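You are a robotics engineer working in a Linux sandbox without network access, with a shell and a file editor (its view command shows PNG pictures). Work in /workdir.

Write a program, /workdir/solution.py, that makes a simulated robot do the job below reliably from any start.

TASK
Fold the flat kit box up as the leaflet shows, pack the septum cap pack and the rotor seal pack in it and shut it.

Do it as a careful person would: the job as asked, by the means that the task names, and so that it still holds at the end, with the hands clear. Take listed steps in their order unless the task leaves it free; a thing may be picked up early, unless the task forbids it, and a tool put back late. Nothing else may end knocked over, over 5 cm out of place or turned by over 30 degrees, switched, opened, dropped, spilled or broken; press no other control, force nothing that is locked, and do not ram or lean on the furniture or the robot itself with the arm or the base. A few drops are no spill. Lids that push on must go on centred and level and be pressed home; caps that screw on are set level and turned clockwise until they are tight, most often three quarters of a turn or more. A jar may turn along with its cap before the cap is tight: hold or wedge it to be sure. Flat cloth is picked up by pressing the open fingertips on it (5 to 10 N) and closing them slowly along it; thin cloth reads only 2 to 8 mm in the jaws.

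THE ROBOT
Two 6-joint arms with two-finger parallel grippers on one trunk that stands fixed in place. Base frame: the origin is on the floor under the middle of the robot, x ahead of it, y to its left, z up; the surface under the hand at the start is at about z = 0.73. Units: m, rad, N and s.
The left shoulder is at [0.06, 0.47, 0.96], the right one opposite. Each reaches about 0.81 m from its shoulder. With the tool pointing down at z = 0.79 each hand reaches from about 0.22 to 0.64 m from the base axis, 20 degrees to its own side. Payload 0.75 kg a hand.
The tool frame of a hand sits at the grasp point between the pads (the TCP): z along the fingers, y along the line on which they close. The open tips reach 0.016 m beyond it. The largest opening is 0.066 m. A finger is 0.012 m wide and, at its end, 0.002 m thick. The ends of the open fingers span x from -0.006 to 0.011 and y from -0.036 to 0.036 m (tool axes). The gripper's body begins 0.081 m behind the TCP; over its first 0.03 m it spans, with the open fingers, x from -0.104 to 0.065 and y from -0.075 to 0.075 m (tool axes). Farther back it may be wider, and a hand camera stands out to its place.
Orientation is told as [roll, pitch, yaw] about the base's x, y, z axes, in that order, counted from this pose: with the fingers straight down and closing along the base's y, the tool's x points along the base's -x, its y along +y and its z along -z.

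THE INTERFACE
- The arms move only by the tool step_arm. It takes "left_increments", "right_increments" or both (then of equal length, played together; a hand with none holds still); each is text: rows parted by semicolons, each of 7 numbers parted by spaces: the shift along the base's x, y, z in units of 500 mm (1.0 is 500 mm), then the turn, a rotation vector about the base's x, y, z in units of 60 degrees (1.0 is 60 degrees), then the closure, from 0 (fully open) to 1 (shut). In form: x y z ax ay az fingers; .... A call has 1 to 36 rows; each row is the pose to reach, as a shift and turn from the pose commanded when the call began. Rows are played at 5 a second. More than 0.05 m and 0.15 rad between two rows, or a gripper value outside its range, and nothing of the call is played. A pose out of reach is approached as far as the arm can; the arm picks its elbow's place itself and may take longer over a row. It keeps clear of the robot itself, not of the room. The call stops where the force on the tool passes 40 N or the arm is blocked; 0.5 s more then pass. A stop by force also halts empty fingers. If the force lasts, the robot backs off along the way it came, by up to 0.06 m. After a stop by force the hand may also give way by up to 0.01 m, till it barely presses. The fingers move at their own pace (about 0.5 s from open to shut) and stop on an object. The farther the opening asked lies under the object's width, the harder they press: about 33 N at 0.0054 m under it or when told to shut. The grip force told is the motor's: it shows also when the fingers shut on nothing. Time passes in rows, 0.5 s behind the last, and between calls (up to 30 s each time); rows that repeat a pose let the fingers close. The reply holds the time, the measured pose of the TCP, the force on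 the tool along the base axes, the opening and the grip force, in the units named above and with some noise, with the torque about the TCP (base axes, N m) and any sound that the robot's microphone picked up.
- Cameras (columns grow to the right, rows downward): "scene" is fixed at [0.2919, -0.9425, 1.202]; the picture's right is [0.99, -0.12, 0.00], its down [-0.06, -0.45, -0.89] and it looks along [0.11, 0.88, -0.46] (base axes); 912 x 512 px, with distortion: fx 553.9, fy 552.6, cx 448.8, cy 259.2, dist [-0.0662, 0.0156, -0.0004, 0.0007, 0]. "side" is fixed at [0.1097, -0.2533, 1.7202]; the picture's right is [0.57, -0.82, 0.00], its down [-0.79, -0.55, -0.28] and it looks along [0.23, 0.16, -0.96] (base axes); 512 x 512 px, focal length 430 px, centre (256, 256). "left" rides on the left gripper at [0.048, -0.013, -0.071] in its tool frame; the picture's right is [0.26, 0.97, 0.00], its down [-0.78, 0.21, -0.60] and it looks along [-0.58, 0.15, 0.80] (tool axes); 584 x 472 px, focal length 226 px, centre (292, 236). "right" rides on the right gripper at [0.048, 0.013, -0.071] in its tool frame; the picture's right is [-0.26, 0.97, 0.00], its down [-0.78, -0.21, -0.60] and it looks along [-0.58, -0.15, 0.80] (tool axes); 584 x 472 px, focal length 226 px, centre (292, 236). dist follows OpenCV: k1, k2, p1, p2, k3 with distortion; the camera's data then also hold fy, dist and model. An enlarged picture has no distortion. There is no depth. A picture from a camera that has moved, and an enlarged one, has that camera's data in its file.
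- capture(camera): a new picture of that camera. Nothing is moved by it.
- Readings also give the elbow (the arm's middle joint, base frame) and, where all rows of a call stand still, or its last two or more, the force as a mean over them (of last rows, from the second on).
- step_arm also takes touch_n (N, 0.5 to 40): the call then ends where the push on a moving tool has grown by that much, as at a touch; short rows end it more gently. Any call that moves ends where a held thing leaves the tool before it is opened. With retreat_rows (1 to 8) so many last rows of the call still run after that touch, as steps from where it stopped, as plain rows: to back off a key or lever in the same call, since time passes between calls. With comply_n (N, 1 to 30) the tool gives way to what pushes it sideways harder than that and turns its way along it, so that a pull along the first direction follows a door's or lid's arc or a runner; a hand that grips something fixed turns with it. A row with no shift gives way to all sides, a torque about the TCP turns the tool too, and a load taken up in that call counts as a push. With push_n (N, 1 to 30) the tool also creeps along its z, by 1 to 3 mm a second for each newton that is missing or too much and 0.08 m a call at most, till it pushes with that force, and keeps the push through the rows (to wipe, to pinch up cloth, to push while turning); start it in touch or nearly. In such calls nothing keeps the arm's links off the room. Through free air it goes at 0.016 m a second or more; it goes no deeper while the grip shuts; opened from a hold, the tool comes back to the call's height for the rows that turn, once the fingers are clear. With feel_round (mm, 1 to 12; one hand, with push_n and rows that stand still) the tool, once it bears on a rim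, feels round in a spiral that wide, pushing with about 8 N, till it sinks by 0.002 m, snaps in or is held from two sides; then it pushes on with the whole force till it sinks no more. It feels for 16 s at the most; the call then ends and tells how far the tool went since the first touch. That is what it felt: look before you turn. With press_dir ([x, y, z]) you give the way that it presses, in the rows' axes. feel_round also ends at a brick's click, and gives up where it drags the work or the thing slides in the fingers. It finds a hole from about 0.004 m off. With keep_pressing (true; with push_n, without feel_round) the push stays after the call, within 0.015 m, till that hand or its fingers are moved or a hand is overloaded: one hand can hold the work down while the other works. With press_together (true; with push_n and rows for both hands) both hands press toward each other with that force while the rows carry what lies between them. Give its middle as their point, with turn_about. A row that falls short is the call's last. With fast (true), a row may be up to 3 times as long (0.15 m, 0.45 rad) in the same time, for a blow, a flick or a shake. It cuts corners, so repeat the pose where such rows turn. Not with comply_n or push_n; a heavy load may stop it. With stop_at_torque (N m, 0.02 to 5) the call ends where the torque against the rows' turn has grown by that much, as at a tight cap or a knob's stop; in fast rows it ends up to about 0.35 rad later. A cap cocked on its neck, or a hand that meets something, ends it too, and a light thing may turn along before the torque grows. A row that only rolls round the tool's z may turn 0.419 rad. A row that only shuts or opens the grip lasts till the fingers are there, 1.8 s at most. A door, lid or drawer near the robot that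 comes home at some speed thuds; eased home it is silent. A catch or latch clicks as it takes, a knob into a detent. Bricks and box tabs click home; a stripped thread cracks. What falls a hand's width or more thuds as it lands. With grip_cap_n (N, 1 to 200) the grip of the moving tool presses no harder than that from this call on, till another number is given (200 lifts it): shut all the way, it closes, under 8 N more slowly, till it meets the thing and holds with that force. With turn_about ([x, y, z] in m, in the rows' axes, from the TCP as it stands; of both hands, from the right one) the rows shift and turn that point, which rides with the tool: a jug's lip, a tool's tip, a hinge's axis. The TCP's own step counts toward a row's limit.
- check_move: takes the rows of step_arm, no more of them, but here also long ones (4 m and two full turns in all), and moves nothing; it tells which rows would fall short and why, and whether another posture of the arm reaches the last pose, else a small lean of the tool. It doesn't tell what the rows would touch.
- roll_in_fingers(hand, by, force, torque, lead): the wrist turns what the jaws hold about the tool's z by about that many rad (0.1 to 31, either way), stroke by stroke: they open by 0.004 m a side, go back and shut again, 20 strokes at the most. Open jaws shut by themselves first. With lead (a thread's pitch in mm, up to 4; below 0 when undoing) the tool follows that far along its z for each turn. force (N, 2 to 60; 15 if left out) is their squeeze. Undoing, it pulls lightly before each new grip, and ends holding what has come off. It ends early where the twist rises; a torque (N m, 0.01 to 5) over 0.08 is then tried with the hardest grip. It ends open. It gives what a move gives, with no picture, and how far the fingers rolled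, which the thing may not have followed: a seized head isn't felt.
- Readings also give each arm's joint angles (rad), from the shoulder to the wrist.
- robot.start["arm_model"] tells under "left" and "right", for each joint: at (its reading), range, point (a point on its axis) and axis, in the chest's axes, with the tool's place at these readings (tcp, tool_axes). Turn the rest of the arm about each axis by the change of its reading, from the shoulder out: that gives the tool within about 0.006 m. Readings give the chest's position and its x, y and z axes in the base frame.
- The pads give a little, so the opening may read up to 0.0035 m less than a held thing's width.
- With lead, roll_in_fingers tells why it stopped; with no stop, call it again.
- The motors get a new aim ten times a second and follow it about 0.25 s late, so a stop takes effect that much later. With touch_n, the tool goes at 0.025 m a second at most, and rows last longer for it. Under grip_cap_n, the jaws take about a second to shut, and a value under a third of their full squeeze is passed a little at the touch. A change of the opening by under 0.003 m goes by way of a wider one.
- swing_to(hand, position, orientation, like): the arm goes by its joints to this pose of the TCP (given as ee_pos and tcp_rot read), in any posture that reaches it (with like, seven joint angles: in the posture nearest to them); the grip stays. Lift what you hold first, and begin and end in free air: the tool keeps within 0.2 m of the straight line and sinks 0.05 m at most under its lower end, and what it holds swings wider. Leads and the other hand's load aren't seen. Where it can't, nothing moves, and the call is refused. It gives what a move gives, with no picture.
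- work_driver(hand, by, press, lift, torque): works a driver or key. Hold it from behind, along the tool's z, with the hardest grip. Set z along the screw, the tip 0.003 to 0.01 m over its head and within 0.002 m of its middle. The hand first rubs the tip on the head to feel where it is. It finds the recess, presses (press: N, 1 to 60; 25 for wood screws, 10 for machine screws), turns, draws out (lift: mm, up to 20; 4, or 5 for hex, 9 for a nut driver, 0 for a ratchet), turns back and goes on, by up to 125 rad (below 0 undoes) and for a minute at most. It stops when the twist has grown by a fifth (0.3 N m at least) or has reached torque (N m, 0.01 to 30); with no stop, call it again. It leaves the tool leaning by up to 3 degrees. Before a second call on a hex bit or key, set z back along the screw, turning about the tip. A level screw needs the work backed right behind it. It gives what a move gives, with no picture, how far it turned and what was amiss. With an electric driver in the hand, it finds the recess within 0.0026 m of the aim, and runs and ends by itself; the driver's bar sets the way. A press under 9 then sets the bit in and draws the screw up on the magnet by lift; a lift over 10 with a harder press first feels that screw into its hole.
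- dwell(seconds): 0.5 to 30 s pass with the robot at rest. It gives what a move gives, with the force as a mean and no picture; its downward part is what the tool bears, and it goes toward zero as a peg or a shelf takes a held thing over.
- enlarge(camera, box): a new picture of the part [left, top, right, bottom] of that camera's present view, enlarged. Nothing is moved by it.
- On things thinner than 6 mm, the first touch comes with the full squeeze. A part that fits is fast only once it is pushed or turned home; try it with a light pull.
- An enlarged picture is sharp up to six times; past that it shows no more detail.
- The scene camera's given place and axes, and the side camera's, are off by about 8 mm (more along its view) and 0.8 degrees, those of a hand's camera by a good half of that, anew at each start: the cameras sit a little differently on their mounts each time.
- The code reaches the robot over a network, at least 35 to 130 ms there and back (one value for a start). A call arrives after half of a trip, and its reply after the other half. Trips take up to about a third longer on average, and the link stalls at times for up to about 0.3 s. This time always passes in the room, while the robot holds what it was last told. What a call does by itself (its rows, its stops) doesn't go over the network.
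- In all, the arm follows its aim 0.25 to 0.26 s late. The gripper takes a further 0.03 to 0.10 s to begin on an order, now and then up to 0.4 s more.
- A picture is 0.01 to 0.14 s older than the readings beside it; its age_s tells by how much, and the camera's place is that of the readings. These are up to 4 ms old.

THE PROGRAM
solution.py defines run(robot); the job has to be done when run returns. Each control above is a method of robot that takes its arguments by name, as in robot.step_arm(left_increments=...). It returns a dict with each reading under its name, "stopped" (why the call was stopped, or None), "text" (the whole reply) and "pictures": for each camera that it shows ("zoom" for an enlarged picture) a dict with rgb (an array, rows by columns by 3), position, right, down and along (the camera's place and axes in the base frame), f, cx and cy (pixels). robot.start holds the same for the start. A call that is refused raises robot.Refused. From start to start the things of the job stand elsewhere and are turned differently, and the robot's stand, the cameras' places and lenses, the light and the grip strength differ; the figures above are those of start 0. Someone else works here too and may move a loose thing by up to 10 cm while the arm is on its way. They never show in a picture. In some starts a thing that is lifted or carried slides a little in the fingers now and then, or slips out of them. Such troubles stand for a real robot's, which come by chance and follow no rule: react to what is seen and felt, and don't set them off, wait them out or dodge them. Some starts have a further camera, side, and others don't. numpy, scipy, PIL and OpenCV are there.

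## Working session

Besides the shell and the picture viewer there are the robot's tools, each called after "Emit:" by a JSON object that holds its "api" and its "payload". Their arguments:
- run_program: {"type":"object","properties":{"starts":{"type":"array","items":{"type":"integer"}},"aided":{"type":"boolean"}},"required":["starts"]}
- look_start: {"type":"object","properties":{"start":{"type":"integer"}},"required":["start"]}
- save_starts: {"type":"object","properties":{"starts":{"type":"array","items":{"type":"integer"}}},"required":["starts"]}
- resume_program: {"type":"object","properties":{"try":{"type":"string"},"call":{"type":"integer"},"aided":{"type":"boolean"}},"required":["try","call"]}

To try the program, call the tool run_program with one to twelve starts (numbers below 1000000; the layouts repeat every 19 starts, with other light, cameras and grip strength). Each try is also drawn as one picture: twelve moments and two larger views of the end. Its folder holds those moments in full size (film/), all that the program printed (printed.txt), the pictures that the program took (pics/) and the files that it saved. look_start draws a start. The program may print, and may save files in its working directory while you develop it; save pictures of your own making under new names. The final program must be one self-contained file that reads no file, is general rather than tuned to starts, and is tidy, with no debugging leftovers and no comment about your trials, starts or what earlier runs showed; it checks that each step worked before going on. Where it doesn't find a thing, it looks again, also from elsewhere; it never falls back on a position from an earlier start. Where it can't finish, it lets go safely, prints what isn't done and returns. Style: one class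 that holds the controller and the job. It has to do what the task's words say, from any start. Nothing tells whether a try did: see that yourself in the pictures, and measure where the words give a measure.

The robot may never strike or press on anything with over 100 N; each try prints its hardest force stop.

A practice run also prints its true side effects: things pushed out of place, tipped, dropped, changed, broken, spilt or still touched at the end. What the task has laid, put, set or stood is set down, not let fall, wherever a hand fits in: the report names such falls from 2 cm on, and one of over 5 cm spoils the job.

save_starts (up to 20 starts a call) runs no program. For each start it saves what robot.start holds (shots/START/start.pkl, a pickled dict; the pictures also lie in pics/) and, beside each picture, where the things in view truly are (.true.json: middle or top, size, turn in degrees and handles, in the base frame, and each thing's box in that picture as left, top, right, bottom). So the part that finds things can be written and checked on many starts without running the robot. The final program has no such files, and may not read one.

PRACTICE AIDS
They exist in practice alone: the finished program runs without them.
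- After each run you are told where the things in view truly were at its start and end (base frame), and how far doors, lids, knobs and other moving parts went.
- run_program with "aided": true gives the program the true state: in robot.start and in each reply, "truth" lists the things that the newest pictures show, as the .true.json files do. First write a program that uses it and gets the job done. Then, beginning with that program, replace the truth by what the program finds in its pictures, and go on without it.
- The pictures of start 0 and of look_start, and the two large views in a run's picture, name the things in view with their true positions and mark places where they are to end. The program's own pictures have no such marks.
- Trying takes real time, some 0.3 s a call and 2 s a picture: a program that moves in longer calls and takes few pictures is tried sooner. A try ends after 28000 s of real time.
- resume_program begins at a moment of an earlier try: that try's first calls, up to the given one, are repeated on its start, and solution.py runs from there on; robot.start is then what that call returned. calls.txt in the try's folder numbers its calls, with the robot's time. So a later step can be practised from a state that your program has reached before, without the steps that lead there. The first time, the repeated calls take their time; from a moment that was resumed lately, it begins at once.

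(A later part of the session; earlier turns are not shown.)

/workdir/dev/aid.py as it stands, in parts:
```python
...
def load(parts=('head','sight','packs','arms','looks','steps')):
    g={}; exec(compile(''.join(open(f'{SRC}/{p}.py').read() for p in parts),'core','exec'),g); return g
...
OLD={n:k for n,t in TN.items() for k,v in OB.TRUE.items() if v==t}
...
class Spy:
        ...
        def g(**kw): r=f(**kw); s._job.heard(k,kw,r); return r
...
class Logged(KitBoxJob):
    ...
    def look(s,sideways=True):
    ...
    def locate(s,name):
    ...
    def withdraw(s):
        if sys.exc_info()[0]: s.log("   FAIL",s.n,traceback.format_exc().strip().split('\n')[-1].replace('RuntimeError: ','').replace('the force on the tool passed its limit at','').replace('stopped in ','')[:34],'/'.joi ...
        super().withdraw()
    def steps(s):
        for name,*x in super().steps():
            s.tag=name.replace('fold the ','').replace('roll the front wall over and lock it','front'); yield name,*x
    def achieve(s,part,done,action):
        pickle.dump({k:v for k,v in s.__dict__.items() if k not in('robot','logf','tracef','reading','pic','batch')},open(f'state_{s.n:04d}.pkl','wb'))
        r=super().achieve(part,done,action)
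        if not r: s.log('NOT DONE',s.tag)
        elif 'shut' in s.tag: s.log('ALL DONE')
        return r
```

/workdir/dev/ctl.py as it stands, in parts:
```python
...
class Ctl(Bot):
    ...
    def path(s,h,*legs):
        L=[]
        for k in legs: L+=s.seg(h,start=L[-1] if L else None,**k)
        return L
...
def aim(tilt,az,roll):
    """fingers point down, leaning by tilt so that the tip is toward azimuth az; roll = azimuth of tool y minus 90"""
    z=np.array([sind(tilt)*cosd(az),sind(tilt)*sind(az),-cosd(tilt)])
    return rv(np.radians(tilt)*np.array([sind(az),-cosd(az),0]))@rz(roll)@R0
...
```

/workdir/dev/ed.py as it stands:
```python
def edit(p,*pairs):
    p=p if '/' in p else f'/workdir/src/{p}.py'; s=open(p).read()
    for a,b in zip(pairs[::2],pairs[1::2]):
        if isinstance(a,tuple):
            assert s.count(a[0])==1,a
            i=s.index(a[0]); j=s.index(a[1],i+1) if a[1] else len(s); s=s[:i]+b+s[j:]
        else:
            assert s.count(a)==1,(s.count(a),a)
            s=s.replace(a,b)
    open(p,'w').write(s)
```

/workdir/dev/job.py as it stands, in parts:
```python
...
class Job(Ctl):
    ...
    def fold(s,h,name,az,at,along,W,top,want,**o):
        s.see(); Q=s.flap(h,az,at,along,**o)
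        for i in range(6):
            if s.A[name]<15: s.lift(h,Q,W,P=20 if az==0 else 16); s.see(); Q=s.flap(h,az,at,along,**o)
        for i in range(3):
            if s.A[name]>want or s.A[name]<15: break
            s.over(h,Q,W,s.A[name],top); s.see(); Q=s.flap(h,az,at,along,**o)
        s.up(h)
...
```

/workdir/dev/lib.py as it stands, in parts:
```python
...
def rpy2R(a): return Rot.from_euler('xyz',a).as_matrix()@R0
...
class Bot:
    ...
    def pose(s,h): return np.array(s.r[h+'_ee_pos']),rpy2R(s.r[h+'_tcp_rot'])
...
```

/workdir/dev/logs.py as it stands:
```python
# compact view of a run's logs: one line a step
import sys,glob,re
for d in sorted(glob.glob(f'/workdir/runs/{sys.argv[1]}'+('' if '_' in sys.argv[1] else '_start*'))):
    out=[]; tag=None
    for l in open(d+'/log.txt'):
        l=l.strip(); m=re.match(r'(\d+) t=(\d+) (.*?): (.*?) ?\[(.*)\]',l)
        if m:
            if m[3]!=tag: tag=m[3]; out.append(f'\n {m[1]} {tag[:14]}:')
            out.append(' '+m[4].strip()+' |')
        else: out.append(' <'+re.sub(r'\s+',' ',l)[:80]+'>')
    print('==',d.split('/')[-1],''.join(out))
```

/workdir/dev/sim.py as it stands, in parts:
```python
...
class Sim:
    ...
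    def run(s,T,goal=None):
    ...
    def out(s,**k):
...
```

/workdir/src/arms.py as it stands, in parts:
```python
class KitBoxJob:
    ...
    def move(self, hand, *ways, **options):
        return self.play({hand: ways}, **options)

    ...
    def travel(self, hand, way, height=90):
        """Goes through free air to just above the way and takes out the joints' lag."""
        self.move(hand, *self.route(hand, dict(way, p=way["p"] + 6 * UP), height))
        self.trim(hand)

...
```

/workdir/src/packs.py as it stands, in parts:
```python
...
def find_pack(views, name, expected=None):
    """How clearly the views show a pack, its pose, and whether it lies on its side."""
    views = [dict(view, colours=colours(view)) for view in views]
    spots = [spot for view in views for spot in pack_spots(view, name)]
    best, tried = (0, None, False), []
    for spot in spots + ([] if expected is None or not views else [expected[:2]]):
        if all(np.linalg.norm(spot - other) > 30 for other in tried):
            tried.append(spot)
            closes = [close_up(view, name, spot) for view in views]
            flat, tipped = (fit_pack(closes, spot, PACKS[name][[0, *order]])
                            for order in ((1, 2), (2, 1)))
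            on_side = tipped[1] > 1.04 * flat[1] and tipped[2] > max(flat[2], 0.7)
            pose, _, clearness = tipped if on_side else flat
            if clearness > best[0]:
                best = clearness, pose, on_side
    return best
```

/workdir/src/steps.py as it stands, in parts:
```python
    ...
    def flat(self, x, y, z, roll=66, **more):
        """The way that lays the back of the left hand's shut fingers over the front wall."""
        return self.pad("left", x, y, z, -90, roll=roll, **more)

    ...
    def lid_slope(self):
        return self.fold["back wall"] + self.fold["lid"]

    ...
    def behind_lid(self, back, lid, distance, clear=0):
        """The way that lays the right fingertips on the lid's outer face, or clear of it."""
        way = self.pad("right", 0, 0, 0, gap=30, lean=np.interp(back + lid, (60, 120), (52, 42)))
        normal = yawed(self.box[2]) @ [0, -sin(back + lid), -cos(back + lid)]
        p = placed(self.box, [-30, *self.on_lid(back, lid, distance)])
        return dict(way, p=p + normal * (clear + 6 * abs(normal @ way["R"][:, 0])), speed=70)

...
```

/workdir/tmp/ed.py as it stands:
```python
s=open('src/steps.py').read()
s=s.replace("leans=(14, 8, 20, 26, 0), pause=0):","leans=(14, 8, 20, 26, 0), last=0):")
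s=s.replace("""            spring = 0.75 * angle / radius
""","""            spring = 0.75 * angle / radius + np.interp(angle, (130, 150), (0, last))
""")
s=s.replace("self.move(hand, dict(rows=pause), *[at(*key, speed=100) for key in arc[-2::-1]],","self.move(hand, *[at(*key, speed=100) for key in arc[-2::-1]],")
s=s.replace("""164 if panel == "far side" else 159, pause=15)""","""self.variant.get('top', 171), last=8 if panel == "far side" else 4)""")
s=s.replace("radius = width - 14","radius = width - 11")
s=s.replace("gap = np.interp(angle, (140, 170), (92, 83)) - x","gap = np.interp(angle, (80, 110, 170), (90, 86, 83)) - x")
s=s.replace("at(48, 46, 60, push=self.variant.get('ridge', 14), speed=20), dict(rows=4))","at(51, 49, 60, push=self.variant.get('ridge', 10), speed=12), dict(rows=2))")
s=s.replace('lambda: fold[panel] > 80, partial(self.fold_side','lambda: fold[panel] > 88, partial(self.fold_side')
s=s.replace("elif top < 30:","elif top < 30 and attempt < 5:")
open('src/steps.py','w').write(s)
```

Emit:
{"api": "run_program", "payload": {"starts": [39,41,48,52,56], "aided": true}}

```text
start 39: the program crashed; ended at 98 s after 49 calls; force stops 0; side effects: none; picture: runs/062_start39/film.png
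truly, at the start (base frame, m): flat kit box middle [0.268, -0.072, 0.731], turned -156.0 degrees; septum cap pack middle [0.282, 0.207, 0.742], turned -74.0 degrees; flat kit box inside top [0.269, -0.073, 0.733], turned -156.0 degrees; rotor seal pack middle [0.413, 0.157, 0.741], turned -144.0 degrees; flat kit box back wall middle [0.307, -0.16, 0.731], turned to -0.0 degrees (shut 90.0, open 0.0); flat kit box left back ear middle [0.403, -0.117, 0.731], turned to 0.0 degrees (shut 90.0, open 0.0); flat kit box left side middle [0.365, -0.03, 0.731], turned to -0.0 degrees (shut 90.0, open 0.0); flat kit box lid middle [0.343, -0.243, 0.731], turned to 0.0 degrees (shut 90.0, open 0.0); flat kit box left lid wing middle [0.431, -0.207, 0.731], turned to 0.0 degrees (shut 90.0, open 0.0); flat kit box right back ear middle [0.21, -0.201, 0.731], turned to 0.0 degrees (shut 90.0, open 0.0); flat kit box front wall middle [0.23, 0.016, 0.731], turned to -0.0 degrees (shut 90.0, open 0.0); flat kit box right side middle [0.172, -0.114, 0.731], turned to 0.0 degrees (shut 90.0, open 0.0); flat kit box left front ear middle [0.326, 0.06, 0.731], turned to -0.0 degrees (shut 90.0, open 0.0); flat kit box wall top middle [0.219, 0.041, 0.731], turned to -0.0 degrees (shut 90.0, open 0.0); flat kit box right lid wing middle [0.257, -0.283, 0.731], turned to 0.0 degrees (shut 90.0, open 0.0); leaflet middle [0.61, -0.239, 0.863], turned -103.0 degrees
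truly, at the end (base frame, m): flat kit box middle [0.268, -0.072, 0.731], turned -156.0 degrees; septum cap pack middle [0.282, 0.207, 0.742], turned -74.0 degrees; flat kit box inside top [0.269, -0.073, 0.733], turned -156.0 degrees; rotor seal pack middle [0.413, 0.157, 0.741], turned -144.0 degrees; flat kit box back wall middle [0.307, -0.16, 0.731], turned to -0.0 degrees (shut 90.0, open 0.0); flat kit box right back ear middle [0.21, -0.201, 0.731], turned to 0.0 degrees (shut 90.0, open 0.0); flat kit box lid middle [0.343, -0.243, 0.731], turned to 0.0 degrees (shut 90.0, open 0.0); flat kit box right lid wing middle [0.257, -0.283, 0.731], turned to 0.0 degrees (shut 90.0, open 0.0); flat kit box right side middle [0.172, -0.114, 0.731], turned to 0.0 degrees (shut 90.0, open 0.0); flat kit box left back ear middle [0.403, -0.117, 0.731], turned to 0.0 degrees (shut 90.0, open 0.0); flat kit box inner wall middle [0.208, 0.066, 0.731], turned to 0.0 degrees (shut 90.0, open 0.0); flat kit box left lid wing middle [0.431, -0.207, 0.731], turned to 0.0 degrees (shut 90.0, open 0.0); flat kit box left front ear middle [0.326, 0.06, 0.731], turned to -0.0 degrees (shut 90.0, open 0.0); flat kit box lid flap middle [0.377, -0.321, 0.731], turned to 0.0 degrees (shut 90.0, open 0.0); flat kit box wall top middle [0.219, 0.041, 0.731], turned to -0.0 degrees (shut 90.0, open 0.0); flat kit box left side middle [0.365, -0.03, 0.731], turned to -0.0 degrees (shut 90.0, open 0.0)
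truly, parts that move: flat kit box back wall turns from 90 (shut) to 0 (open) degrees: -0 at the start, -0 to -0 on the way, -0 at the end; flat kit box left back ear turns from 90 (shut) to 0 (open) degrees: 0 at the start, 0 to 0 on the way, 0 at the end; flat kit box left side turns from 90 (shut) to 0 (open) degrees: -0 at the start, -0 to -0 on the way, -0 at the end; flat kit box lid turns from 90 (shut) to 0 (open) degrees: 0 at the start, 0 to 0 on the way, 0 at the end; flat kit box left lid wing turns from 90 (shut) to 0 (open) degrees: 0 at the start, 0 to 0 on the way, 0 at the end; flat kit box right back ear turns from 90 (shut) to 0 (open) degrees: 0 at the start, 0 to 0 on the way, 0 at the end; flat kit box front wall turns from 90 (shut) to 0 (open) degrees: -0 at the start, -0 to -0 on the way, -0 at the end; flat kit box right side turns from 90 (shut) to 0 (open) degrees: 0 at the start, 0 to 0 on the way, 0 at the end
Traceback (most recent call last):
  File "solution.py", line 5, in run
    Logged(robot).do()
    ~~~~~~~~~~~~~~~~^^
  File "core", line 1710, in do
  File "core", line 1687, in prepare
  File "core", line 1687, in <genexpr>
  File "core", line 1687, in <genexpr>
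  File "core", line 1676, in attempt
  File "/workdir/dev/aid.py", line 86, in locate
    t=s.fresh.get(name); p=s.packs.get(name); L=f'   PACK {name[:3]} {None if p is None else p.round().astype(int)}'+' TIPPED'*s.tipped.get(name,0)+(f' v{len(s.batch)}' if len(s.batch)>1 else '')
                                                                                                                     ~~~~~~~~~^~~~~~~~~~~~~~~~~~~~~
TypeError: can't multiply sequence by non-int of type 'numpy.bool'

start 41: the program crashed; ended at 89 s after 49 calls; force stops 0; side effects: none; picture: runs/062_start41/film.png
truly, at the start (base frame, m): flat kit box middle [0.435, -0.11, 0.731], turned -158.0 degrees; septum cap pack middle [0.421, 0.172, 0.742], turned -133.0 degrees; flat kit box inside top [0.436, -0.111, 0.733], turned -158.0 degrees; rotor seal pack middle [0.609, 0.12, 0.741], turned -55.0 degrees; flat kit box right side middle [0.338, -0.15, 0.731], turned to -0.0 degrees (shut 90.0, open 0.0); flat kit box right front ear middle [0.301, -0.059, 0.731], turned to -0.0 degrees (shut 90.0, open 0.0); flat kit box front wall middle [0.399, -0.021, 0.731], turned to -0.0 degrees (shut 90.0, open 0.0); flat kit box right back ear middle [0.374, -0.238, 0.731], turned to 0.0 degrees (shut 90.0, open 0.0); flat kit box wall top middle [0.389, 0.004, 0.731], turned to -0.0 degrees (shut 90.0, open 0.0); flat kit box inner wall middle [0.379, 0.029, 0.731], turned to 0.0 degrees (shut 90.0, open 0.0); flat kit box back wall middle [0.472, -0.199, 0.731], turned to -0.0 degrees (shut 90.0, open 0.0); flat kit box left side middle [0.533, -0.07, 0.731], turned to -0.0 degrees (shut 90.0, open 0.0); flat kit box right lid wing middle [0.419, -0.321, 0.731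], turned to 0.0 degrees (shut 90.0, open 0.0); flat kit box left front ear middle [0.497, 0.02, 0.731], turned to -0.0 degrees (shut 90.0, open 0.0); flat kit box lid middle [0.506, -0.282, 0.731], turned to -0.0 degrees (shut 90.0, open 0.0); flat kit box left back ear middle [0.569, -0.158, 0.731], turned to 0.0 degrees (shut 90.0, open 0.0)
truly, at the end (base frame, m): flat kit box middle [0.435, -0.11, 0.731], turned -158.0 degrees; septum cap pack middle [0.421, 0.172, 0.742], turned -133.0 degrees; flat kit box inside top [0.436, -0.111, 0.733], turned -158.0 degrees; rotor seal pack middle [0.609, 0.12, 0.741], turned -55.0 degrees; flat kit box back wall middle [0.472, -0.199, 0.731], turned to -0.0 degrees (shut 90.0, open 0.0); flat kit box right back ear middle [0.374, -0.238, 0.731], turned to 0.0 degrees (shut 90.0, open 0.0); flat kit box lid middle [0.506, -0.282, 0.731], turned to -0.0 degrees (shut 90.0, open 0.0); flat kit box right lid wing middle [0.419, -0.321, 0.731], turned to 0.0 degrees (shut 90.0, open 0.0); flat kit box right side middle [0.338, -0.15, 0.731], turned to -0.0 degrees (shut 90.0, open 0.0); flat kit box left back ear middle [0.569, -0.158, 0.731], turned to 0.0 degrees (shut 90.0, open 0.0); flat kit box inner wall middle [0.379, 0.029, 0.731], turned to 0.0 degrees (shut 90.0, open 0.0); flat kit box left lid wing middle [0.595, -0.249, 0.731], turned to 0.0 degrees (shut 90.0, open 0.0); flat kit box wall top middle [0.389, 0.004, 0.731], turned to -0.0 degrees (shut 90.0, open 0.0); flat kit box lid flap middle [0.538, -0.362, 0.731], turned to 0.0 degrees (shut 90.0, open 0.0); flat kit box left front ear middle [0.497, 0.02, 0.731], turned to -0.0 degrees (shut 90.0, open 0.0); flat kit box left side middle [0.533, -0.07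, 0.731], turned to -0.0 degrees (shut 90.0, open 0.0)
truly, parts that move: flat kit box right side turns from 90 (shut) to 0 (open) degrees: -0 at the start, -0 to -0 on the way, -0 at the end; flat kit box right front ear turns from 90 (shut) to 0 (open) degrees: -0 at the start, -0 to -0 on the way, -0 at the end; flat kit box front wall turns from 90 (shut) to 0 (open) degrees: -0 at the start, -0 to -0 on the way, -0 at the end; flat kit box right back ear turns from 90 (shut) to 0 (open) degrees: 0 at the start, 0 to 0 on the way, 0 at the end; flat kit box wall top turns from 90 (shut) to 0 (open) degrees: -0 at the start, -0 to -0 on the way, -0 at the end; flat kit box inner wall turns from 90 (shut) to 0 (open) degrees: 0 at the start, 0 to 0 on the way, 0 at the end; flat kit box back wall turns from 90 (shut) to 0 (open) degrees: -0 at the start, -0 to -0 on the way, -0 at the end; flat kit box left side turns from 90 (shut) to 0 (open) degrees: -0 at the start, -0 to -0 on the way, -0 at the end
Traceback (most recent call last):
  File "solution.py", line 5, in run
    Logged(robot).do()
    ~~~~~~~~~~~~~~~~^^
  File "core", line 1710, in do
  File "core", line 1687, in prepare
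  File "core", line 1687, in <genexpr>
  File "core", line 1687, in <genexpr>
  File "core", line 1676, in attempt
  File "/workdir/dev/aid.py", line 86, in locate
    t=s.fresh.get(name); p=s.packs.get(name); L=f'   PACK {name[:3]} {None if p is None else p.round().astype(int)}'+' TIPPED'*s.tipped.get(name,0)+(f' v{len(s.batch)}' if len(s.batch)>1 else '')
                                                                                                                     ~~~~~~~~~^~~~~~~~~~~~~~~~~~~~~
TypeError: can't multiply sequence by non-int of type 'numpy.bool'

start 48: the program crashed; ended at 88 s after 49 calls; force stops 0; side effects: none; picture: runs/062_start48/film.png
truly, at the start (base frame, m): flat kit box middle [0.459, -0.098, 0.731], turned -159.0 degrees; septum cap pack middle [0.424, 0.173, 0.742], turned -160.0 degrees; flat kit box inside top [0.46, -0.1, 0.733], turned -159.0 degrees; rotor seal pack middle [0.634, 0.172, 0.741], turned -68.0 degrees; flat kit box right side middle [0.361, -0.136, 0.731], turned to -0.0 degrees (shut 90.0, open 0.0); flat kit box right front ear middle [0.326, -0.045, 0.731], turned to -0.0 degrees (shut 90.0, open 0.0); flat kit box right back ear middle [0.395, -0.225, 0.731], turned to 0.0 degrees (shut 90.0, open 0.0); flat kit box front wall middle [0.425, -0.009, 0.731], turned to -0.0 degrees (shut 90.0, open 0.0); flat kit box wall top middle [0.415, 0.016, 0.731], turned to -0.0 degrees (shut 90.0, open 0.0); flat kit box back wall middle [0.494, -0.188, 0.731], turned to -0.0 degrees (shut 90.0, open 0.0); flat kit box inner wall middle [0.405, 0.042, 0.731], turned to 0.0 degrees (shut 90.0, open 0.0); flat kit box right lid wing middle [0.439, -0.309, 0.731], turned to 0.0 degrees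 (shut 90.0, open 0.0); flat kit box lid middle [0.526, -0.272, 0.731], turned to -0.0 degrees (shut 90.0, open 0.0); flat kit box left side middle [0.558, -0.06, 0.731], turned to -0.0 degrees (shut 90.0, open 0.0); flat kit box left front ear middle [0.523, 0.03, 0.731], turned to -0.0 degrees (shut 90.0, open 0.0); flat kit box left back ear middle [0.592, -0.149, 0.731], turned to 0.0 degrees (shut 90.0, open 0.0)
truly, at the end (base frame, m): flat kit box middle [0.459, -0.098, 0.731], turned -159.0 degrees; septum cap pack middle [0.424, 0.173, 0.742], turned -160.0 degrees; flat kit box inside top [0.46, -0.1, 0.733], turned -159.0 degrees; rotor seal pack middle [0.634, 0.172, 0.741], turned -68.0 degrees; flat kit box back wall middle [0.494, -0.188, 0.731], turned to -0.0 degrees (shut 90.0, open 0.0); flat kit box right back ear middle [0.395, -0.225, 0.731], turned to 0.0 degrees (shut 90.0, open 0.0); flat kit box lid middle [0.526, -0.272, 0.731], turned to -0.0 degrees (shut 90.0, open 0.0); flat kit box right lid wing middle [0.439, -0.309, 0.731], turned to 0.0 degrees (shut 90.0, open 0.0); flat kit box inner wall middle [0.405, 0.042, 0.731], turned to 0.0 degrees (shut 90.0, open 0.0); flat kit box right side middle [0.361, -0.136, 0.731], turned to -0.0 degrees (shut 90.0, open 0.0); flat kit box left back ear middle [0.592, -0.149, 0.731], turned to 0.0 degrees (shut 90.0, open 0.0); flat kit box left lid wing middle [0.616, -0.241, 0.731], turned to 0.0 degrees (shut 90.0, open 0.0); flat kit box wall top middle [0.415, 0.016, 0.731], turned to -0.0 degrees (shut 90.0, open 0.0); flat kit box lid flap middle [0.557, -0.352, 0.731], turned to 0.0 degrees (shut 90.0, open 0.0); flat kit box left side middle [0.558, -0.06, 0.731], turned to -0.0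 degrees (shut 90.0, open 0.0); flat kit box left front ear middle [0.523, 0.03, 0.731], turned to -0.0 degrees (shut 90.0, open 0.0)
truly, parts that move: flat kit box right side turns from 90 (shut) to 0 (open) degrees: -0 at the start, -0 to -0 on the way, -0 at the end; flat kit box right front ear turns from 90 (shut) to 0 (open) degrees: -0 at the start, -0 to -0 on the way, -0 at the end; flat kit box right back ear turns from 90 (shut) to 0 (open) degrees: 0 at the start, 0 to 0 on the way, 0 at the end; flat kit box front wall turns from 90 (shut) to 0 (open) degrees: -0 at the start, -0 to -0 on the way, -0 at the end; flat kit box wall top turns from 90 (shut) to 0 (open) degrees: -0 at the start, -0 to -0 on the way, -0 at the end; flat kit box back wall turns from 90 (shut) to 0 (open) degrees: -0 at the start, -0 to -0 on the way, -0 at the end; flat kit box inner wall turns from 90 (shut) to 0 (open) degrees: 0 at the start, 0 to 0 on the way, 0 at the end; flat kit box right lid wing turns from 90 (shut) to 0 (open) degrees: 0 at the start, 0 to 0 on the way, 0 at the end
Traceback (most recent call last):
  File "solution.py", line 5, in run
    Logged(robot).do()
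    ~~~~~~~~~~~~~~~~^^
  File "core", line 1710, in do
  File "core", line 1687, in prepare
  File "core", line 1687, in <genexpr>
  File "core", line 1687, in <genexpr>
  File "core", line 1676, in attempt
  File "/workdir/dev/aid.py", line 86, in locate
    t=s.fresh.get(name); p=s.packs.get(name); L=f'   PACK {name[:3]} {None if p is None else p.round().astype(int)}'+' TIPPED'*s.tipped.get(name,0)+(f' v{len(s.batch)}' if len(s.batch)>1 else '')
                                                                                                                     ~~~~~~~~~^~~~~~~~~~~~~~~~~~~~~
TypeError: can't multiply sequence by non-int of type 'numpy.bool'

start 52: the program crashed; ended at 91 s after 49 calls; force stops 0; side effects: none; picture: runs/062_start52/film.png
truly, at the start (base frame, m): flat kit box middle [0.41, -0.068, 0.731], turned -149.0 degrees; septum cap pack middle [0.336, 0.181, 0.742], turned -97.0 degrees; flat kit box inside top [0.411, -0.069, 0.733], turned -149.0 degrees; rotor seal pack middle [0.566, 0.088, 0.741], turned 160.0 degrees; flat kit box right side middle [0.32, -0.122, 0.731], turned to -0.0 degrees (shut 90.0, open 0.0); flat kit box right front ear middle [0.27, -0.039, 0.731], turned to -0.0 degrees (shut 90.0, open 0.0); flat kit box inner wall middle [0.333, 0.061, 0.731], turned to 0.0 degrees (shut 90.0, open 0.0); flat kit box wall top middle [0.347, 0.038, 0.731], turned to -0.0 degrees (shut 90.0, open 0.0); flat kit box right back ear middle [0.37, -0.204, 0.731], turned to 0.0 degrees (shut 90.0, open 0.0); flat kit box front wall middle [0.361, 0.014, 0.731], turned to -0.0 degrees (shut 90.0, open 0.0); flat kit box left front ear middle [0.45, 0.071, 0.731], turned to -0.0 degrees (shut 90.0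, open 0.0); flat kit box back wall middle [0.46, -0.149, 0.731], turned to -0.0 degrees (shut 90.0, open 0.0); flat kit box right lid wing middle [0.427, -0.279, 0.731], turned to 0.0 degrees (shut 90.0, open 0.0); flat kit box left side middle [0.501, -0.013, 0.731], turned to -0.0 degrees (shut 90.0, open 0.0); flat kit box lid middle [0.507, -0.227, 0.731], turned to -0.0 degrees (shut 90.0, open 0.0); flat kit box left back ear middle [0.55, -0.094, 0.731], turned to 0.0 degrees (shut 90.0, open 0.0)
truly, at the end (base frame, m): flat kit box middle [0.41, -0.068, 0.731], turned -149.0 degrees; septum cap pack middle [0.336, 0.181, 0.742], turned -97.0 degrees; flat kit box inside top [0.411, -0.069, 0.733], turned -149.0 degrees; rotor seal pack middle [0.566, 0.088, 0.741], turned 160.0 degrees; flat kit box back wall middle [0.46, -0.149, 0.731], turned to -0.0 degrees (shut 90.0, open 0.0); flat kit box right back ear middle [0.37, -0.204, 0.731], turned to 0.0 degrees (shut 90.0, open 0.0); flat kit box lid middle [0.507, -0.227, 0.731], turned to -0.0 degrees (shut 90.0, open 0.0); flat kit box right lid wing middle [0.427, -0.279, 0.731], turned to 0.0 degrees (shut 90.0, open 0.0); flat kit box right side middle [0.32, -0.122, 0.731], turned to -0.0 degrees (shut 90.0, open 0.0); flat kit box inner wall middle [0.333, 0.061, 0.731], turned to 0.0 degrees (shut 90.0, open 0.0); flat kit box wall top middle [0.347, 0.038, 0.731], turned to -0.0 degrees (shut 90.0, open 0.0); flat kit box left back ear middle [0.55, -0.094, 0.731], turned to 0.0 degrees (shut 90.0, open 0.0); flat kit box left front ear middle [0.45, 0.071, 0.731], turned to -0.0 degrees (shut 90.0, open 0.0); flat kit box left lid wing middle [0.59, -0.18, 0.731], turned to 0.0 degrees (shut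 90.0, open 0.0); flat kit box front wall middle [0.361, 0.014, 0.731], turned to -0.0 degrees (shut 90.0, open 0.0); flat kit box lid flap middle [0.552, -0.3, 0.731], turned to 0.0 degrees (shut 90.0, open 0.0)
truly, parts that move: flat kit box right side turns from 90 (shut) to 0 (open) degrees: -0 at the start, -0 to -0 on the way, -0 at the end; flat kit box right front ear turns from 90 (shut) to 0 (open) degrees: -0 at the start, -0 to -0 on the way, -0 at the end; flat kit box inner wall turns from 90 (shut) to 0 (open) degrees: 0 at the start, 0 to 0 on the way, 0 at the end; flat kit box wall top turns from 90 (shut) to 0 (open) degrees: -0 at the start, -0 to -0 on the way, -0 at the end; flat kit box right back ear turns from 90 (shut) to 0 (open) degrees: 0 at the start, 0 to 0 on the way, 0 at the end; flat kit box front wall turns from 90 (shut) to 0 (open) degrees: -0 at the start, -0 to -0 on the way, -0 at the end; flat kit box left front ear turns from 90 (shut) to 0 (open) degrees: -0 at the start, -0 to -0 on the way, -0 at the end; flat kit box back wall turns from 90 (shut) to 0 (open) degrees: -0 at the start, -0 to -0 on the way, -0 at the end
Traceback (most recent call last):
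  File "solution.py", line 5, in run
    Logged(robot).do()
    ~~~~~~~~~~~~~~~~^^
  File "core", line 1710, in do
  File "core", line 1687, in prepare
  File "core", line 1687, in <genexpr>
  File "core", line 1687, in <genexpr>
  File "core", line 1676, in attempt
  File "/workdir/dev/aid.py", line 86, in locate
    t=s.fresh.get(name); p=s.packs.get(name); L=f'   PACK {name[:3]} {None if p is None else p.round().astype(int)}'+' TIPPED'*s.tipped.get(name,0)+(f' v{len(s.batch)}' if len(s.batch)>1 else '')
                                                                                                                     ~~~~~~~~~^~~~~~~~~~~~~~~~~~~~~
TypeError: can't multiply sequence by non-int of type 'numpy.bool'

start 56: the program crashed; ended at 87 s after 49 calls; force stops 0; side effects: none; picture: runs/062_start56/film.png
truly, at the start (base frame, m): flat kit box middle [0.43, -0.132, 0.731], turned -155.0 degrees; septum cap pack middle [0.432, 0.195, 0.742], turned -142.0 degrees; flat kit box inside top [0.43, -0.133, 0.733], turned -155.0 degrees; rotor seal pack middle [0.567, 0.091, 0.741], turned -169.0 degrees; flat kit box right front ear middle [0.293, -0.088, 0.731], turned to -0.0 degrees (shut 90.0, open 0.0); flat kit box right side middle [0.334, -0.176, 0.731], turned to -0.0 degrees (shut 90.0, open 0.0); flat kit box front wall middle [0.389, -0.045, 0.731], turned to -0.0 degrees (shut 90.0, open 0.0); flat kit box wall top middle [0.378, -0.02, 0.731], turned to -0.0 degrees (shut 90.0, open 0.0); flat kit box inner wall middle [0.367, 0.005, 0.731], turned to 0.0 degrees (shut 90.0, open 0.0); flat kit box right back ear middle [0.374, -0.262, 0.731], turned to 0.0 degrees (shut 90.0, open 0.0); flat kit box back wall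 middle [0.47, -0.219, 0.731], turned to -0.0 degrees (shut 90.0, open 0.0); flat kit box left front ear middle [0.485, 0.001, 0.731], turned to -0.0 degrees (shut 90.0, open 0.0); flat kit box left side middle [0.526, -0.087, 0.731], turned to -0.0 degrees (shut 90.0, open 0.0); flat kit box left back ear middle [0.565, -0.174, 0.731], turned to 0.0 degrees (shut 90.0, open 0.0); flat kit box right lid wing middle [0.423, -0.343, 0.731], turned to 0.0 degrees (shut 90.0, open 0.0); flat kit box lid middle [0.508, -0.301, 0.731], turned to -0.0 degrees (shut 90.0, open 0.0)
truly, at the end (base frame, m): flat kit box middle [0.43, -0.132, 0.731], turned -155.0 degrees; septum cap pack middle [0.432, 0.195, 0.742], turned -142.0 degrees; flat kit box inside top [0.43, -0.133, 0.733], turned -155.0 degrees; rotor seal pack middle [0.567, 0.091, 0.741], turned -169.0 degrees; flat kit box back wall middle [0.47, -0.219, 0.731], turned to -0.0 degrees (shut 90.0, open 0.0); flat kit box right back ear middle [0.374, -0.262, 0.731], turned to 0.0 degrees (shut 90.0, open 0.0); flat kit box lid middle [0.508, -0.301, 0.731], turned to -0.0 degrees (shut 90.0, open 0.0); flat kit box right lid wing middle [0.423, -0.343, 0.731], turned to 0.0 degrees (shut 90.0, open 0.0); flat kit box right side middle [0.334, -0.176, 0.731], turned to -0.0 degrees (shut 90.0, open 0.0); flat kit box left back ear middle [0.565, -0.174, 0.731], turned to 0.0 degrees (shut 90.0, open 0.0); flat kit box left lid wing middle [0.595, -0.264, 0.731], turned to 0.0 degrees (shut 90.0, open 0.0); flat kit box lid flap middle [0.544, -0.379, 0.731], turned to 0.0 degrees (shut 90.0, open 0.0); flat kit box left side middle [0.526, -0.087, 0.731], turned to -0.0 degrees (shut 90.0, open 0.0); flat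 kit box inner wall middle [0.367, 0.005, 0.731], turned to 0.0 degrees (shut 90.0, open 0.0); flat kit box left front ear middle [0.485, 0.001, 0.731], turned to -0.0 degrees (shut 90.0, open 0.0); flat kit box front wall middle [0.389, -0.045, 0.731], turned to -0.0 degrees (shut 90.0, open 0.0)
truly, parts that move: flat kit box right front ear turns from 90 (shut) to 0 (open) degrees: -0 at the start, -0 to -0 on the way, -0 at the end; flat kit box right side turns from 90 (shut) to 0 (open) degrees: -0 at the start, -0 to -0 on the way, -0 at the end; flat kit box front wall turns from 90 (shut) to 0 (open) degrees: -0 at the start, -0 to -0 on the way, -0 at the end; flat kit box wall top turns from 90 (shut) to 0 (open) degrees: -0 at the start, -0 to -0 on the way, -0 at the end; flat kit box inner wall turns from 90 (shut) to 0 (open) degrees: 0 at the start, 0 to 0 on the way, 0 at the end; flat kit box right back ear turns from 90 (shut) to 0 (open) degrees: 0 at the start, 0 to 0 on the way, 0 at the end; flat kit box back wall turns from 90 (shut) to 0 (open) degrees: -0 at the start, -0 to -0 on the way, -0 at the end; flat kit box left front ear turns from 90 (shut) to 0 (open) degrees: -0 at the start, -0 to -0 on the way, -0 at the end
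Traceback (most recent call last):
  File "solution.py", line 5, in run
    Logged(robot).do()
    ~~~~~~~~~~~~~~~~^^
  File "core", line 1710, in do
  File "core", line 1687, in prepare
  File "core", line 1687, in <genexpr>
  File "core", line 1687, in <genexpr>
  File "core", line 1676, in attempt
  File "/workdir/dev/aid.py", line 86, in locate
    t=s.fresh.get(name); p=s.packs.get(name); L=f'   PACK {name[:3]} {None if p is None else p.round().astype(int)}'+' TIPPED'*s.tipped.get(name,0)+(f' v{len(s.batch)}' if len(s.batch)>1 else '')
                                                                                                                     ~~~~~~~~~^~~~~~~~~~~~~~~~~~~~~
TypeError: can't multiply sequence by non-int of type 'numpy.bool'
```

```bash
cd /workdir && python dev/logs.py 062 | cut -c1-700
```

```text
== 062_start39 
 44 survey: q77 |
== 062_start41 
 44 survey: q92 |
== 062_start48 
 44 survey: q92 |
== 062_start52 
 44 survey: q89 |
== 062_start56 
 44 survey: q91 |
```

```bash
cd /workdir && sed -i 's/on_side = tipped\[1\] > 1.04 \* flat\[1\] and tipped\[2\] > max(flat\[2\], 0.7)/on_side = bool(tipped[1] > 1.04 * flat[1] and tipped[2] > max(flat[2], 0.7))/' src/packs.py && cat dev/loc.py | cut -c1-260 && cat dev/t1.py dev/t2.py | cut -c1-260 && grep -n "def \|^class" dev/sim.py | cut -c1-160
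```

```text
from aid import *
import sim
def local(pose,rest={},packs=None,want=lambda w:False,centre=(0,0,40),shot=None,cls=None,**view):
    os.makedirs('/workdir/tmp/dry',exist_ok=True); os.chdir('/workdir/tmp/dry')
    r=sim.Sim(pose=(pose[0]/1000,pose[1]/1000,np.radians(pose[2])),rest={OLD[k]:v for k,v in rest.items()},packs=packs,cams=None if shot is None else pickle.load(open(f'/workdir/shots/{shot}/start.pkl','rb'))['pictures']); r.want=want; r.view=view; r.centre=ce
    def swing_to(hand,position,orientation):
        i=list(sim.SH).index(hand); R=sim.rpy2R(orientation); g=r.aim.copy(); g[i*7:i*7+6]=sim.ik(hand,np.array(position),R); r.cmd[hand]=(np.array(position),R); r.run(1.5,g); r.run(.5); r.calls+=1; return r.out()
    r.swing_to=swing_to
    return r,(cls or Aided)(r,sys.stdout)
from loc import *
r,s=local((373,-91,16),packs=((.35,.176,-1.1),(.47,.15,.3)))
try: s.job(tries=4)
finally: r.finish()
from loc import *
F={'far side':89,'near side':89,'front wall':90,'wall top':90,'inner wall':90,'far front ear':90,'near front ear':90,'far back ear':90,'near back ear':90,'far wing':95,'near wing':90,'flap':float(sys.argv[1]),'back wall':37,'lid':30}
r,s=local((380,42,0),F,packs=((.41,.042,-1.57),(.348,.042,-1.57)),want=lambda w:w[-1] in('sweep_lid','shut'),centre=(0,0,90),az=0,el=10,half=.2)
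for i in(0,1): r.d.qpos[r.m.joint(r.m.body(f'pack{i}').jntadr[0]).qposadr[0]+2]+=.003
try: s.job('shut',tries=1)
finally: r.finish(4)
10:def build(pose,ang0={},packs=None,mu=.35):
12:    def panel(n):
42:class Sim:
44:    def __init__(s,pose=(.36,-.02,0),rest={},packs=None,mu=float(os.environ.get('MU',.7)),err=None,cams=None):
53:    def run(s,T,goal=None):
72:    def force(s,h):
78:    def out(s,**k):
87:    def step_arm(s,**k):
99:    def dwell(s,seconds): s.run(min(seconds,2)); s.calls+=1; return s.out()
100:    def capture(s,camera): s.calls+=1; return s.out(pictures={camera:s.picture(camera) if s.cams else None})
101:    def enlarge(s,camera,box): s.calls+=1; return s.out(pictures={'zoom':s.picture(camera,box)})
102:    def picture(s,cam,box=None):
122:    def render(s,c,az=-60,el=35,dist=.6,half=.17,W=380,H=300):
130:    def snap(s,tag,c,**k):
132:    def finish(s,cols=4):
137:def local(**k):
139:def localjob(view={},c=(0,0,30),**k):
```

```bash
cd /workdir && sed -n 42,52p dev/sim.py | cut -c1-330; sed -n 78,121p dev/sim.py | cut -c1-330; sed -n 5p dev/loc.py | cut -c255-400
```

```text
class Sim:
    class Refused(Exception): pass
    def __init__(s,pose=(.36,-.02,0),rest={},packs=None,mu=float(os.environ.get('MU',.7)),err=None,cams=None):
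        s.cams=cams
        s.m=build(pose,packs=packs,mu=mu); s.d=mujoco.MjData(s.m); m,d=s.m,s.d; s.N=[n for n in PAN if n!='base']; s.ia=np.array([m.joint(n).qposadr[0] for n in s.N])
        s.rest=np.radians([rest.get(n,0.) for n in s.N]); d.qpos[s.ia]=s.rest; s.ja={h:m.joint(h+'0').qposadr[0] for h in SH}; s.cmd={}; s.frames=[]; s.calls=0; s.latch=False
        s.err={h:np.zeros(6) for h in SH}; s.aim=np.zeros(14); s.touch={}; s.cap_n={}
        for i,h in enumerate(SH):
            p=np.array([.33,-.3*SG[h],.95]); q=ik(h,p,R0); d.qpos[s.ja[h]:s.ja[h]+6]=q; s.aim[i*7:i*7+6]=q; s.cmd[h]=fk(h,q); d.ctrl[i*7:i*7+6]=q
        s.f=s.aim.copy(); mujoco.mj_forward(m,d); s.start=s.out()
        if cams: s.start['pictures']={c:s.picture(c) for c in cams}
    def out(s,**k):
        m,d=s.m,s.d; r=dict(time_s=d.time,stopped=None,text=s.__dict__.pop('noise',''),**k)
        for i,h in enumerate(SH):
            q=d.qpos[s.ja[h]:s.ja[h]+6]-s.err[h]; p,R=fk(h,q); r.update({h+'_ee_pos':list(p),h+'_tcp_rot':list(R2rpy(R)),h+'_joint angles':list(np.insert(q,2,0)),h+'_contact_force':list(s.force(h)),h+'_gripper_width':2*d.qpos[s.ja[h]+6],h+'_grip_force':abs(d.actuator_force[i*7+6])/2})
        R=d.body('base').xmat.reshape(3,3); o=d.body('base').xpos
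        T=[dict(name='flat kit box',centre=list(o+R[:,2]*.0015),yaw=np.degrees(np.arctan2(R[1,0],R[0,0]))+180,tilt=round(np.degrees(np.arccos(min(1,R[2,2])))))]
        for n,a in zip(s.N,d.qpos[s.ia]): T.append(dict(name='flat kit box '+TRUE[n],now=np.degrees(a),pivot=list(d.body(n).xpos+d.body(n).xmat.reshape(3,3)@[PIV[n.strip('+-')][0]/1000*(-1 if n[-1]=='-' else 1),PIV[n.strip('+-')][1]/1000,.0015])))
        for i,n in enumerate(('septum cap pack','rotor seal pack')): Q=d.body(f'pack{i}').xmat; T.append(dict(name=n,centre=list(d.body(f'pack{i}').xpos),yaw=np.degrees(np.arctan2(Q[3],Q[0]))))
        r['truth']=T; return r
    def step_arm(s,**k):
        A={h:np.array([[float(x) for x in r.split()] for r in k[h+'_increments'].split(';')]) for h in SH if h+'_increments' in k}; c0=dict(s.cmd)
        for i,h in enumerate(SH):
            if h in A and 'grip_cap_n' in k: s.m.actuator_forcerange[i*7+6]=np.array([-2,2])*min(25,k['grip_cap_n'])
        for j in range(len(next(iter(A.values())))):
            goal=s.aim.copy()
            for i,h in enumerate(SH):
                if h in A:
                    a=A[h][j]; s.cmd[h]=(c0[h][0]+a[:3]*.5,rv(a[3:6]*np.pi/3)@c0[h][1]); q=ik(h,*s.cmd[h]); assert q is not None and margin(h,*s.cmd[h])>0,('unreachable',h,q)
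                    goal[i*7:i*7+6]=q; goal[i*7+6]=.033*(1-a[6])-(.002 if a[6]>.99 else 0)
            s.run(.2,goal)
        s.run(.5); s.calls+=1; return s.out()
    def dwell(s,seconds): s.run(min(seconds,2)); s.calls+=1; return s.out()
    def capture(s,camera): s.calls+=1; return s.out(pictures={camera:s.picture(camera) if s.cams else None})
    def enlarge(s,camera,box): s.calls+=1; return s.out(pictures={'zoom':s.picture(camera,box)})
    def picture(s,cam,box=None):
        m,d=s.m,s.d; P=dict(s.cams[cam]); H,W=P['rgb'].shape[:2]; T=P
        if cam in SH:
            g=-SG[cam]; ax=np.array([[g*.26,.97,0],[-.78,g*.21,-.6],[-.58,g*.15,.8]]); U,_,V=np.linalg.svd(ax); ax=U@V; q=d.qpos[s.ja[cam]:s.ja[cam]+6]; T=dict(P)
            for D,qq in((P,q-s.err[cam]),(T,q)):
                p,R=fk(cam,qq); D['position']=p+R@[.048,-g*.013,-.071]; D['right'],D['down'],D['along']=ax@R.T
        P.pop('dist',None); P.pop('fy',None)
        if box is not None:
            k=min(6,W/(box[2]-box[0]),H/(box[3]-box[1])); P['f']*=k; P['cx']=(P['cx']-box[0])*k; P['cy']=(P['cy']-box[1])*k; W,H=int((box[2]-box[0])*k),int((box[3]-box[1])*k)
        x,y=np.meshgrid((np.arange(W)+.5-P['cx'])/P['f'],(np.arange(H)+.5-P['cy'])/P['f']); V=x[...,None]*T['right']+y[...,None]*T['down']+T['along']; V/=np.linalg.norm(V,axis=2)[...,None]
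        g=np.zeros(W*H,np.int32); D=np.zeros(W*H); Nn=np.zeros(W*H*3); grp=np.array([1,1,1,1,1,0],np.uint8); own=m.geom(cam+'_cam').id if cam in SH else None
        if own: m.geom_group[own]=5
        mujoco.mj_multiRay(m,d,np.array(T['position']),V.ravel(),grp,1,-1,g,D,Nn,W*H,10); Nn=Nn.reshape(-1,3)
        if own: m.geom_group[own]=0
        names=[m.geom(i).name for i in range(m.ngeom)]
        col=np.array([(35,35,38) if '_' in n or n=='platform' else (75,125,90) if n=='table' else (50,90,190) if n=='pack0' else (190,45,40) if n=='pack1' else (215,180,130) for n in names]+[(170,170,175)],float); im=col[g]
        for i,n in enumerate(names):
            if n in PAN: im[(g==i)&(Nn@d.body(n).xmat.reshape(3,3)[:,2]<.5)]=(170,125,80)
        im=im*(.65+.35*np.clip(Nn@unit([.3,-.3,.9]),0,1))[:,None]
        P['rgb']=cv2.GaussianBlur(im.reshape(H,W,3),(0,0),.7).astype(np.uint8); return P
tre=centre
```

```bash
cd /workdir && sed -i 's/(75,125,90) if n==.table./(120,148,108) if n=="table"/' dev/sim.py && cat > dev/loc.py <<'E'
from aid import *
import sim
def local(pose,rest={},packs=None,shot=0,where='dry'):
    os.system(f'rm -rf /workdir/runs/{where}_start0'); os.makedirs(f'/workdir/runs/{where}_start0'); os.chdir(f'/workdir/runs/{where}_start0')
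    r=sim.Sim(pose=(pose[0]/1000,pose[1]/1000,np.radians(pose[2])),rest={OLD[k]:v for k,v in rest.items()},packs=packs,cams=pickle.load(open(f'/workdir/shots/{shot}/start.pkl','rb'))['pictures'])
    def swing_to(hand,position,orientation):
        i=list(sim.SH).index(hand); R=sim.rpy2R(orientation); g=r.aim.copy(); g[i*7:i*7+6]=sim.ik(hand,np.array(position),R); r.cmd[hand]=(np.array(position),R); r.run(1.5,g); r.run(.5); r.calls+=1; return r.out()
    r.swing_to=swing_to
    return r,Logged(r)
E
cat > dev/t1.py <<'E'
from loc import *
r,s=local((373,-91,16),packs=((.35,.176,-1.1),(.6,.12,.3)))
s.do()
E
cat > dev/t2.py <<'E'
from loc import *
F={'far side':89,'near side':89,'front wall':90,'wall top':90,'inner wall':90,'far front ear':90,'near front ear':90,'far back ear':90,'near back ear':90,'far wing':95,'near wing':90,'flap':68}
r,s=local((400,82,0),F,packs=((.48,.21,0),(.58,.15,-1.57)),where='dry2')
s.box=np.array([400,82,0.]); s.fold.update(F); s.loose=list(PACKS); s.folded=['far side','near side']
for n in PACKS: s.locate(n)
s.look(); on=False
for name,*st in s.steps():
    on=on or 'raise' in name
    if on: s.achieve(*st)
s.withdraw()
E
cd dev; export OMP_NUM_THREADS=1; (time timeout 560 python t1.py > ../tmp/t1.out 2>&1 &) ; time timeout 560 python t2.py 2>&1 | tail -8; python logs.py dry2; cat ../tmp/t1.out | tail; python logs.py dry
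```

```text
== dry2_start0  <TEXT 1 heard: click, click> <PACK sep [480 210 0] v3> <PACK rot [580 150 -90] v3>
 14 survey: front=90 top=90 in=90 flap=67 fs=90 ffe=90 fbe=90 fw=95 ns=90 nfe=90 nbe=90 nw=90 q66 |
 25 raise the back: q70 | lid=20 q72 | back=31 lid=25 q62 | <PACK sep [480 210 0]> <PACK sep [417 43 -90]>
 66 pack the septu: fw=91 q56 | <PACK rot [580 150 -90]> <PACK rot [354 42 -90]>
 80 pack the rotor: q57 |
 99 shut the lid: back=88 lid=85 (ERR flap-26) q60 | lid=91 flap=64 (ERR flap-21) q56 | <ALL DONE>
== dry_start0 
 44 survey: q91 | <PACK sep [350 176 -63] v3> <PACK rot [600 120 18] v3> <PACK sep [350 176 -64]> <PACK sep [470 181 -90]> q91 |
 80 far side up: q91 | fs=15 q90 | fs=86 ffe=-18 fbe=-19 q86 | q88 |
 120 near side up: q90 | ns=17 q88 |
real	1m56.386s
user	1m45.245s
sys	0m0.607s
```

```bash
cd /workdir && python - <<'E'
import sys; sys.path.insert(0,'/workdir/dev')
from ed import edit
edit('steps','''        self.focus, flap = 0, self.fold["flap"]
''','''        self.focus, flap = 0, self.fold["flap"]
        if self.lid_slope() > 155:
            self.travel("left", self.flat(0, 50, 76))
            return self.press_lid(12)
''','''        self.move("left", self.flat(0, 50, 51, speed=30), self.flat(0, 50, 51, push=8), dict(rows=2))
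        self.move("right", self.behind_lid(88, 86, 40, clear=70))
''','''        self.press_lid(8, self.behind_lid(88, 86, 40, clear=70))

    def press_lid(self, push, *retreat):
        """Presses the lid's front edge down; the right hand may retreat meanwhile."""
        self.move("left", self.flat(0, 50, 51, speed=30), self.flat(0, 50, 51, push=push), dict(rows=2))
        if retreat:
            self.move("right", *retreat)
''')
E
sleep 200; cat tmp/t1.out | tail; python dev/logs.py dry
```

```text
== dry_start0 
 44 survey: q91 | <PACK sep [350 176 -63] v3> <PACK rot [600 120 18] v3> <PACK sep [350 176 -64]> <PACK sep [470 181 -90]> q91 |
 80 far side up: q91 | fs=15 q90 | fs=86 ffe=-18 fbe=-19 q86 | q88 |
 120 near side up: q90 | ns=17 q88 | ns=83 nfe=-17 nbe=-19 q86 | q87 |
 159 far back ear i: q88 | fbe=93 q86 |
 182 near back ear : ns=87 nbe=92 q84 |
 194 far front ear : ffe=93 q73 |
 205 near front ear: nfe=92 q73 |
 218 front: in=11 fs=89 ns=91 q77 | top=4 in=32 q67 | front=42 q68 | <TEXT 250 heard: click, click> front=90 top=87 in=93 q65 |
 271 far wing up: q77 | fw=13 q79 | fw=96 q82 |
 302 flap up: flap=14 q78 | flap=67 q77 |
 324 near wing up: q74 | nw=14 q79 | nw=100 q79 |
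```

```bash
cd /workdir && sleep 75; cat tmp/t1.out | tail -5; python dev/logs.py dry | tail -5; pkill -f t1.py
```

```text
The box is folded, packed and shut.
 324 near wing up: q74 | nw=14 q79 | nw=100 q79 |
 358 raise the back: lid=20 q71 | back=31 lid=26 q57 | <PACK sep [470 182 -90]> <PACK sep [422 45 -89]>
 386 pack the septu: q54 | <PACK rot [600 119 17]> <PACK rot [358 44 -91]>
 400 pack the rotor: q53 |
 419 shut the lid: back=88 lid=85 (ERR flap-26) q63 | back=91 lid=91 (ERR flap-21) q55 | <ALL DONE>
```

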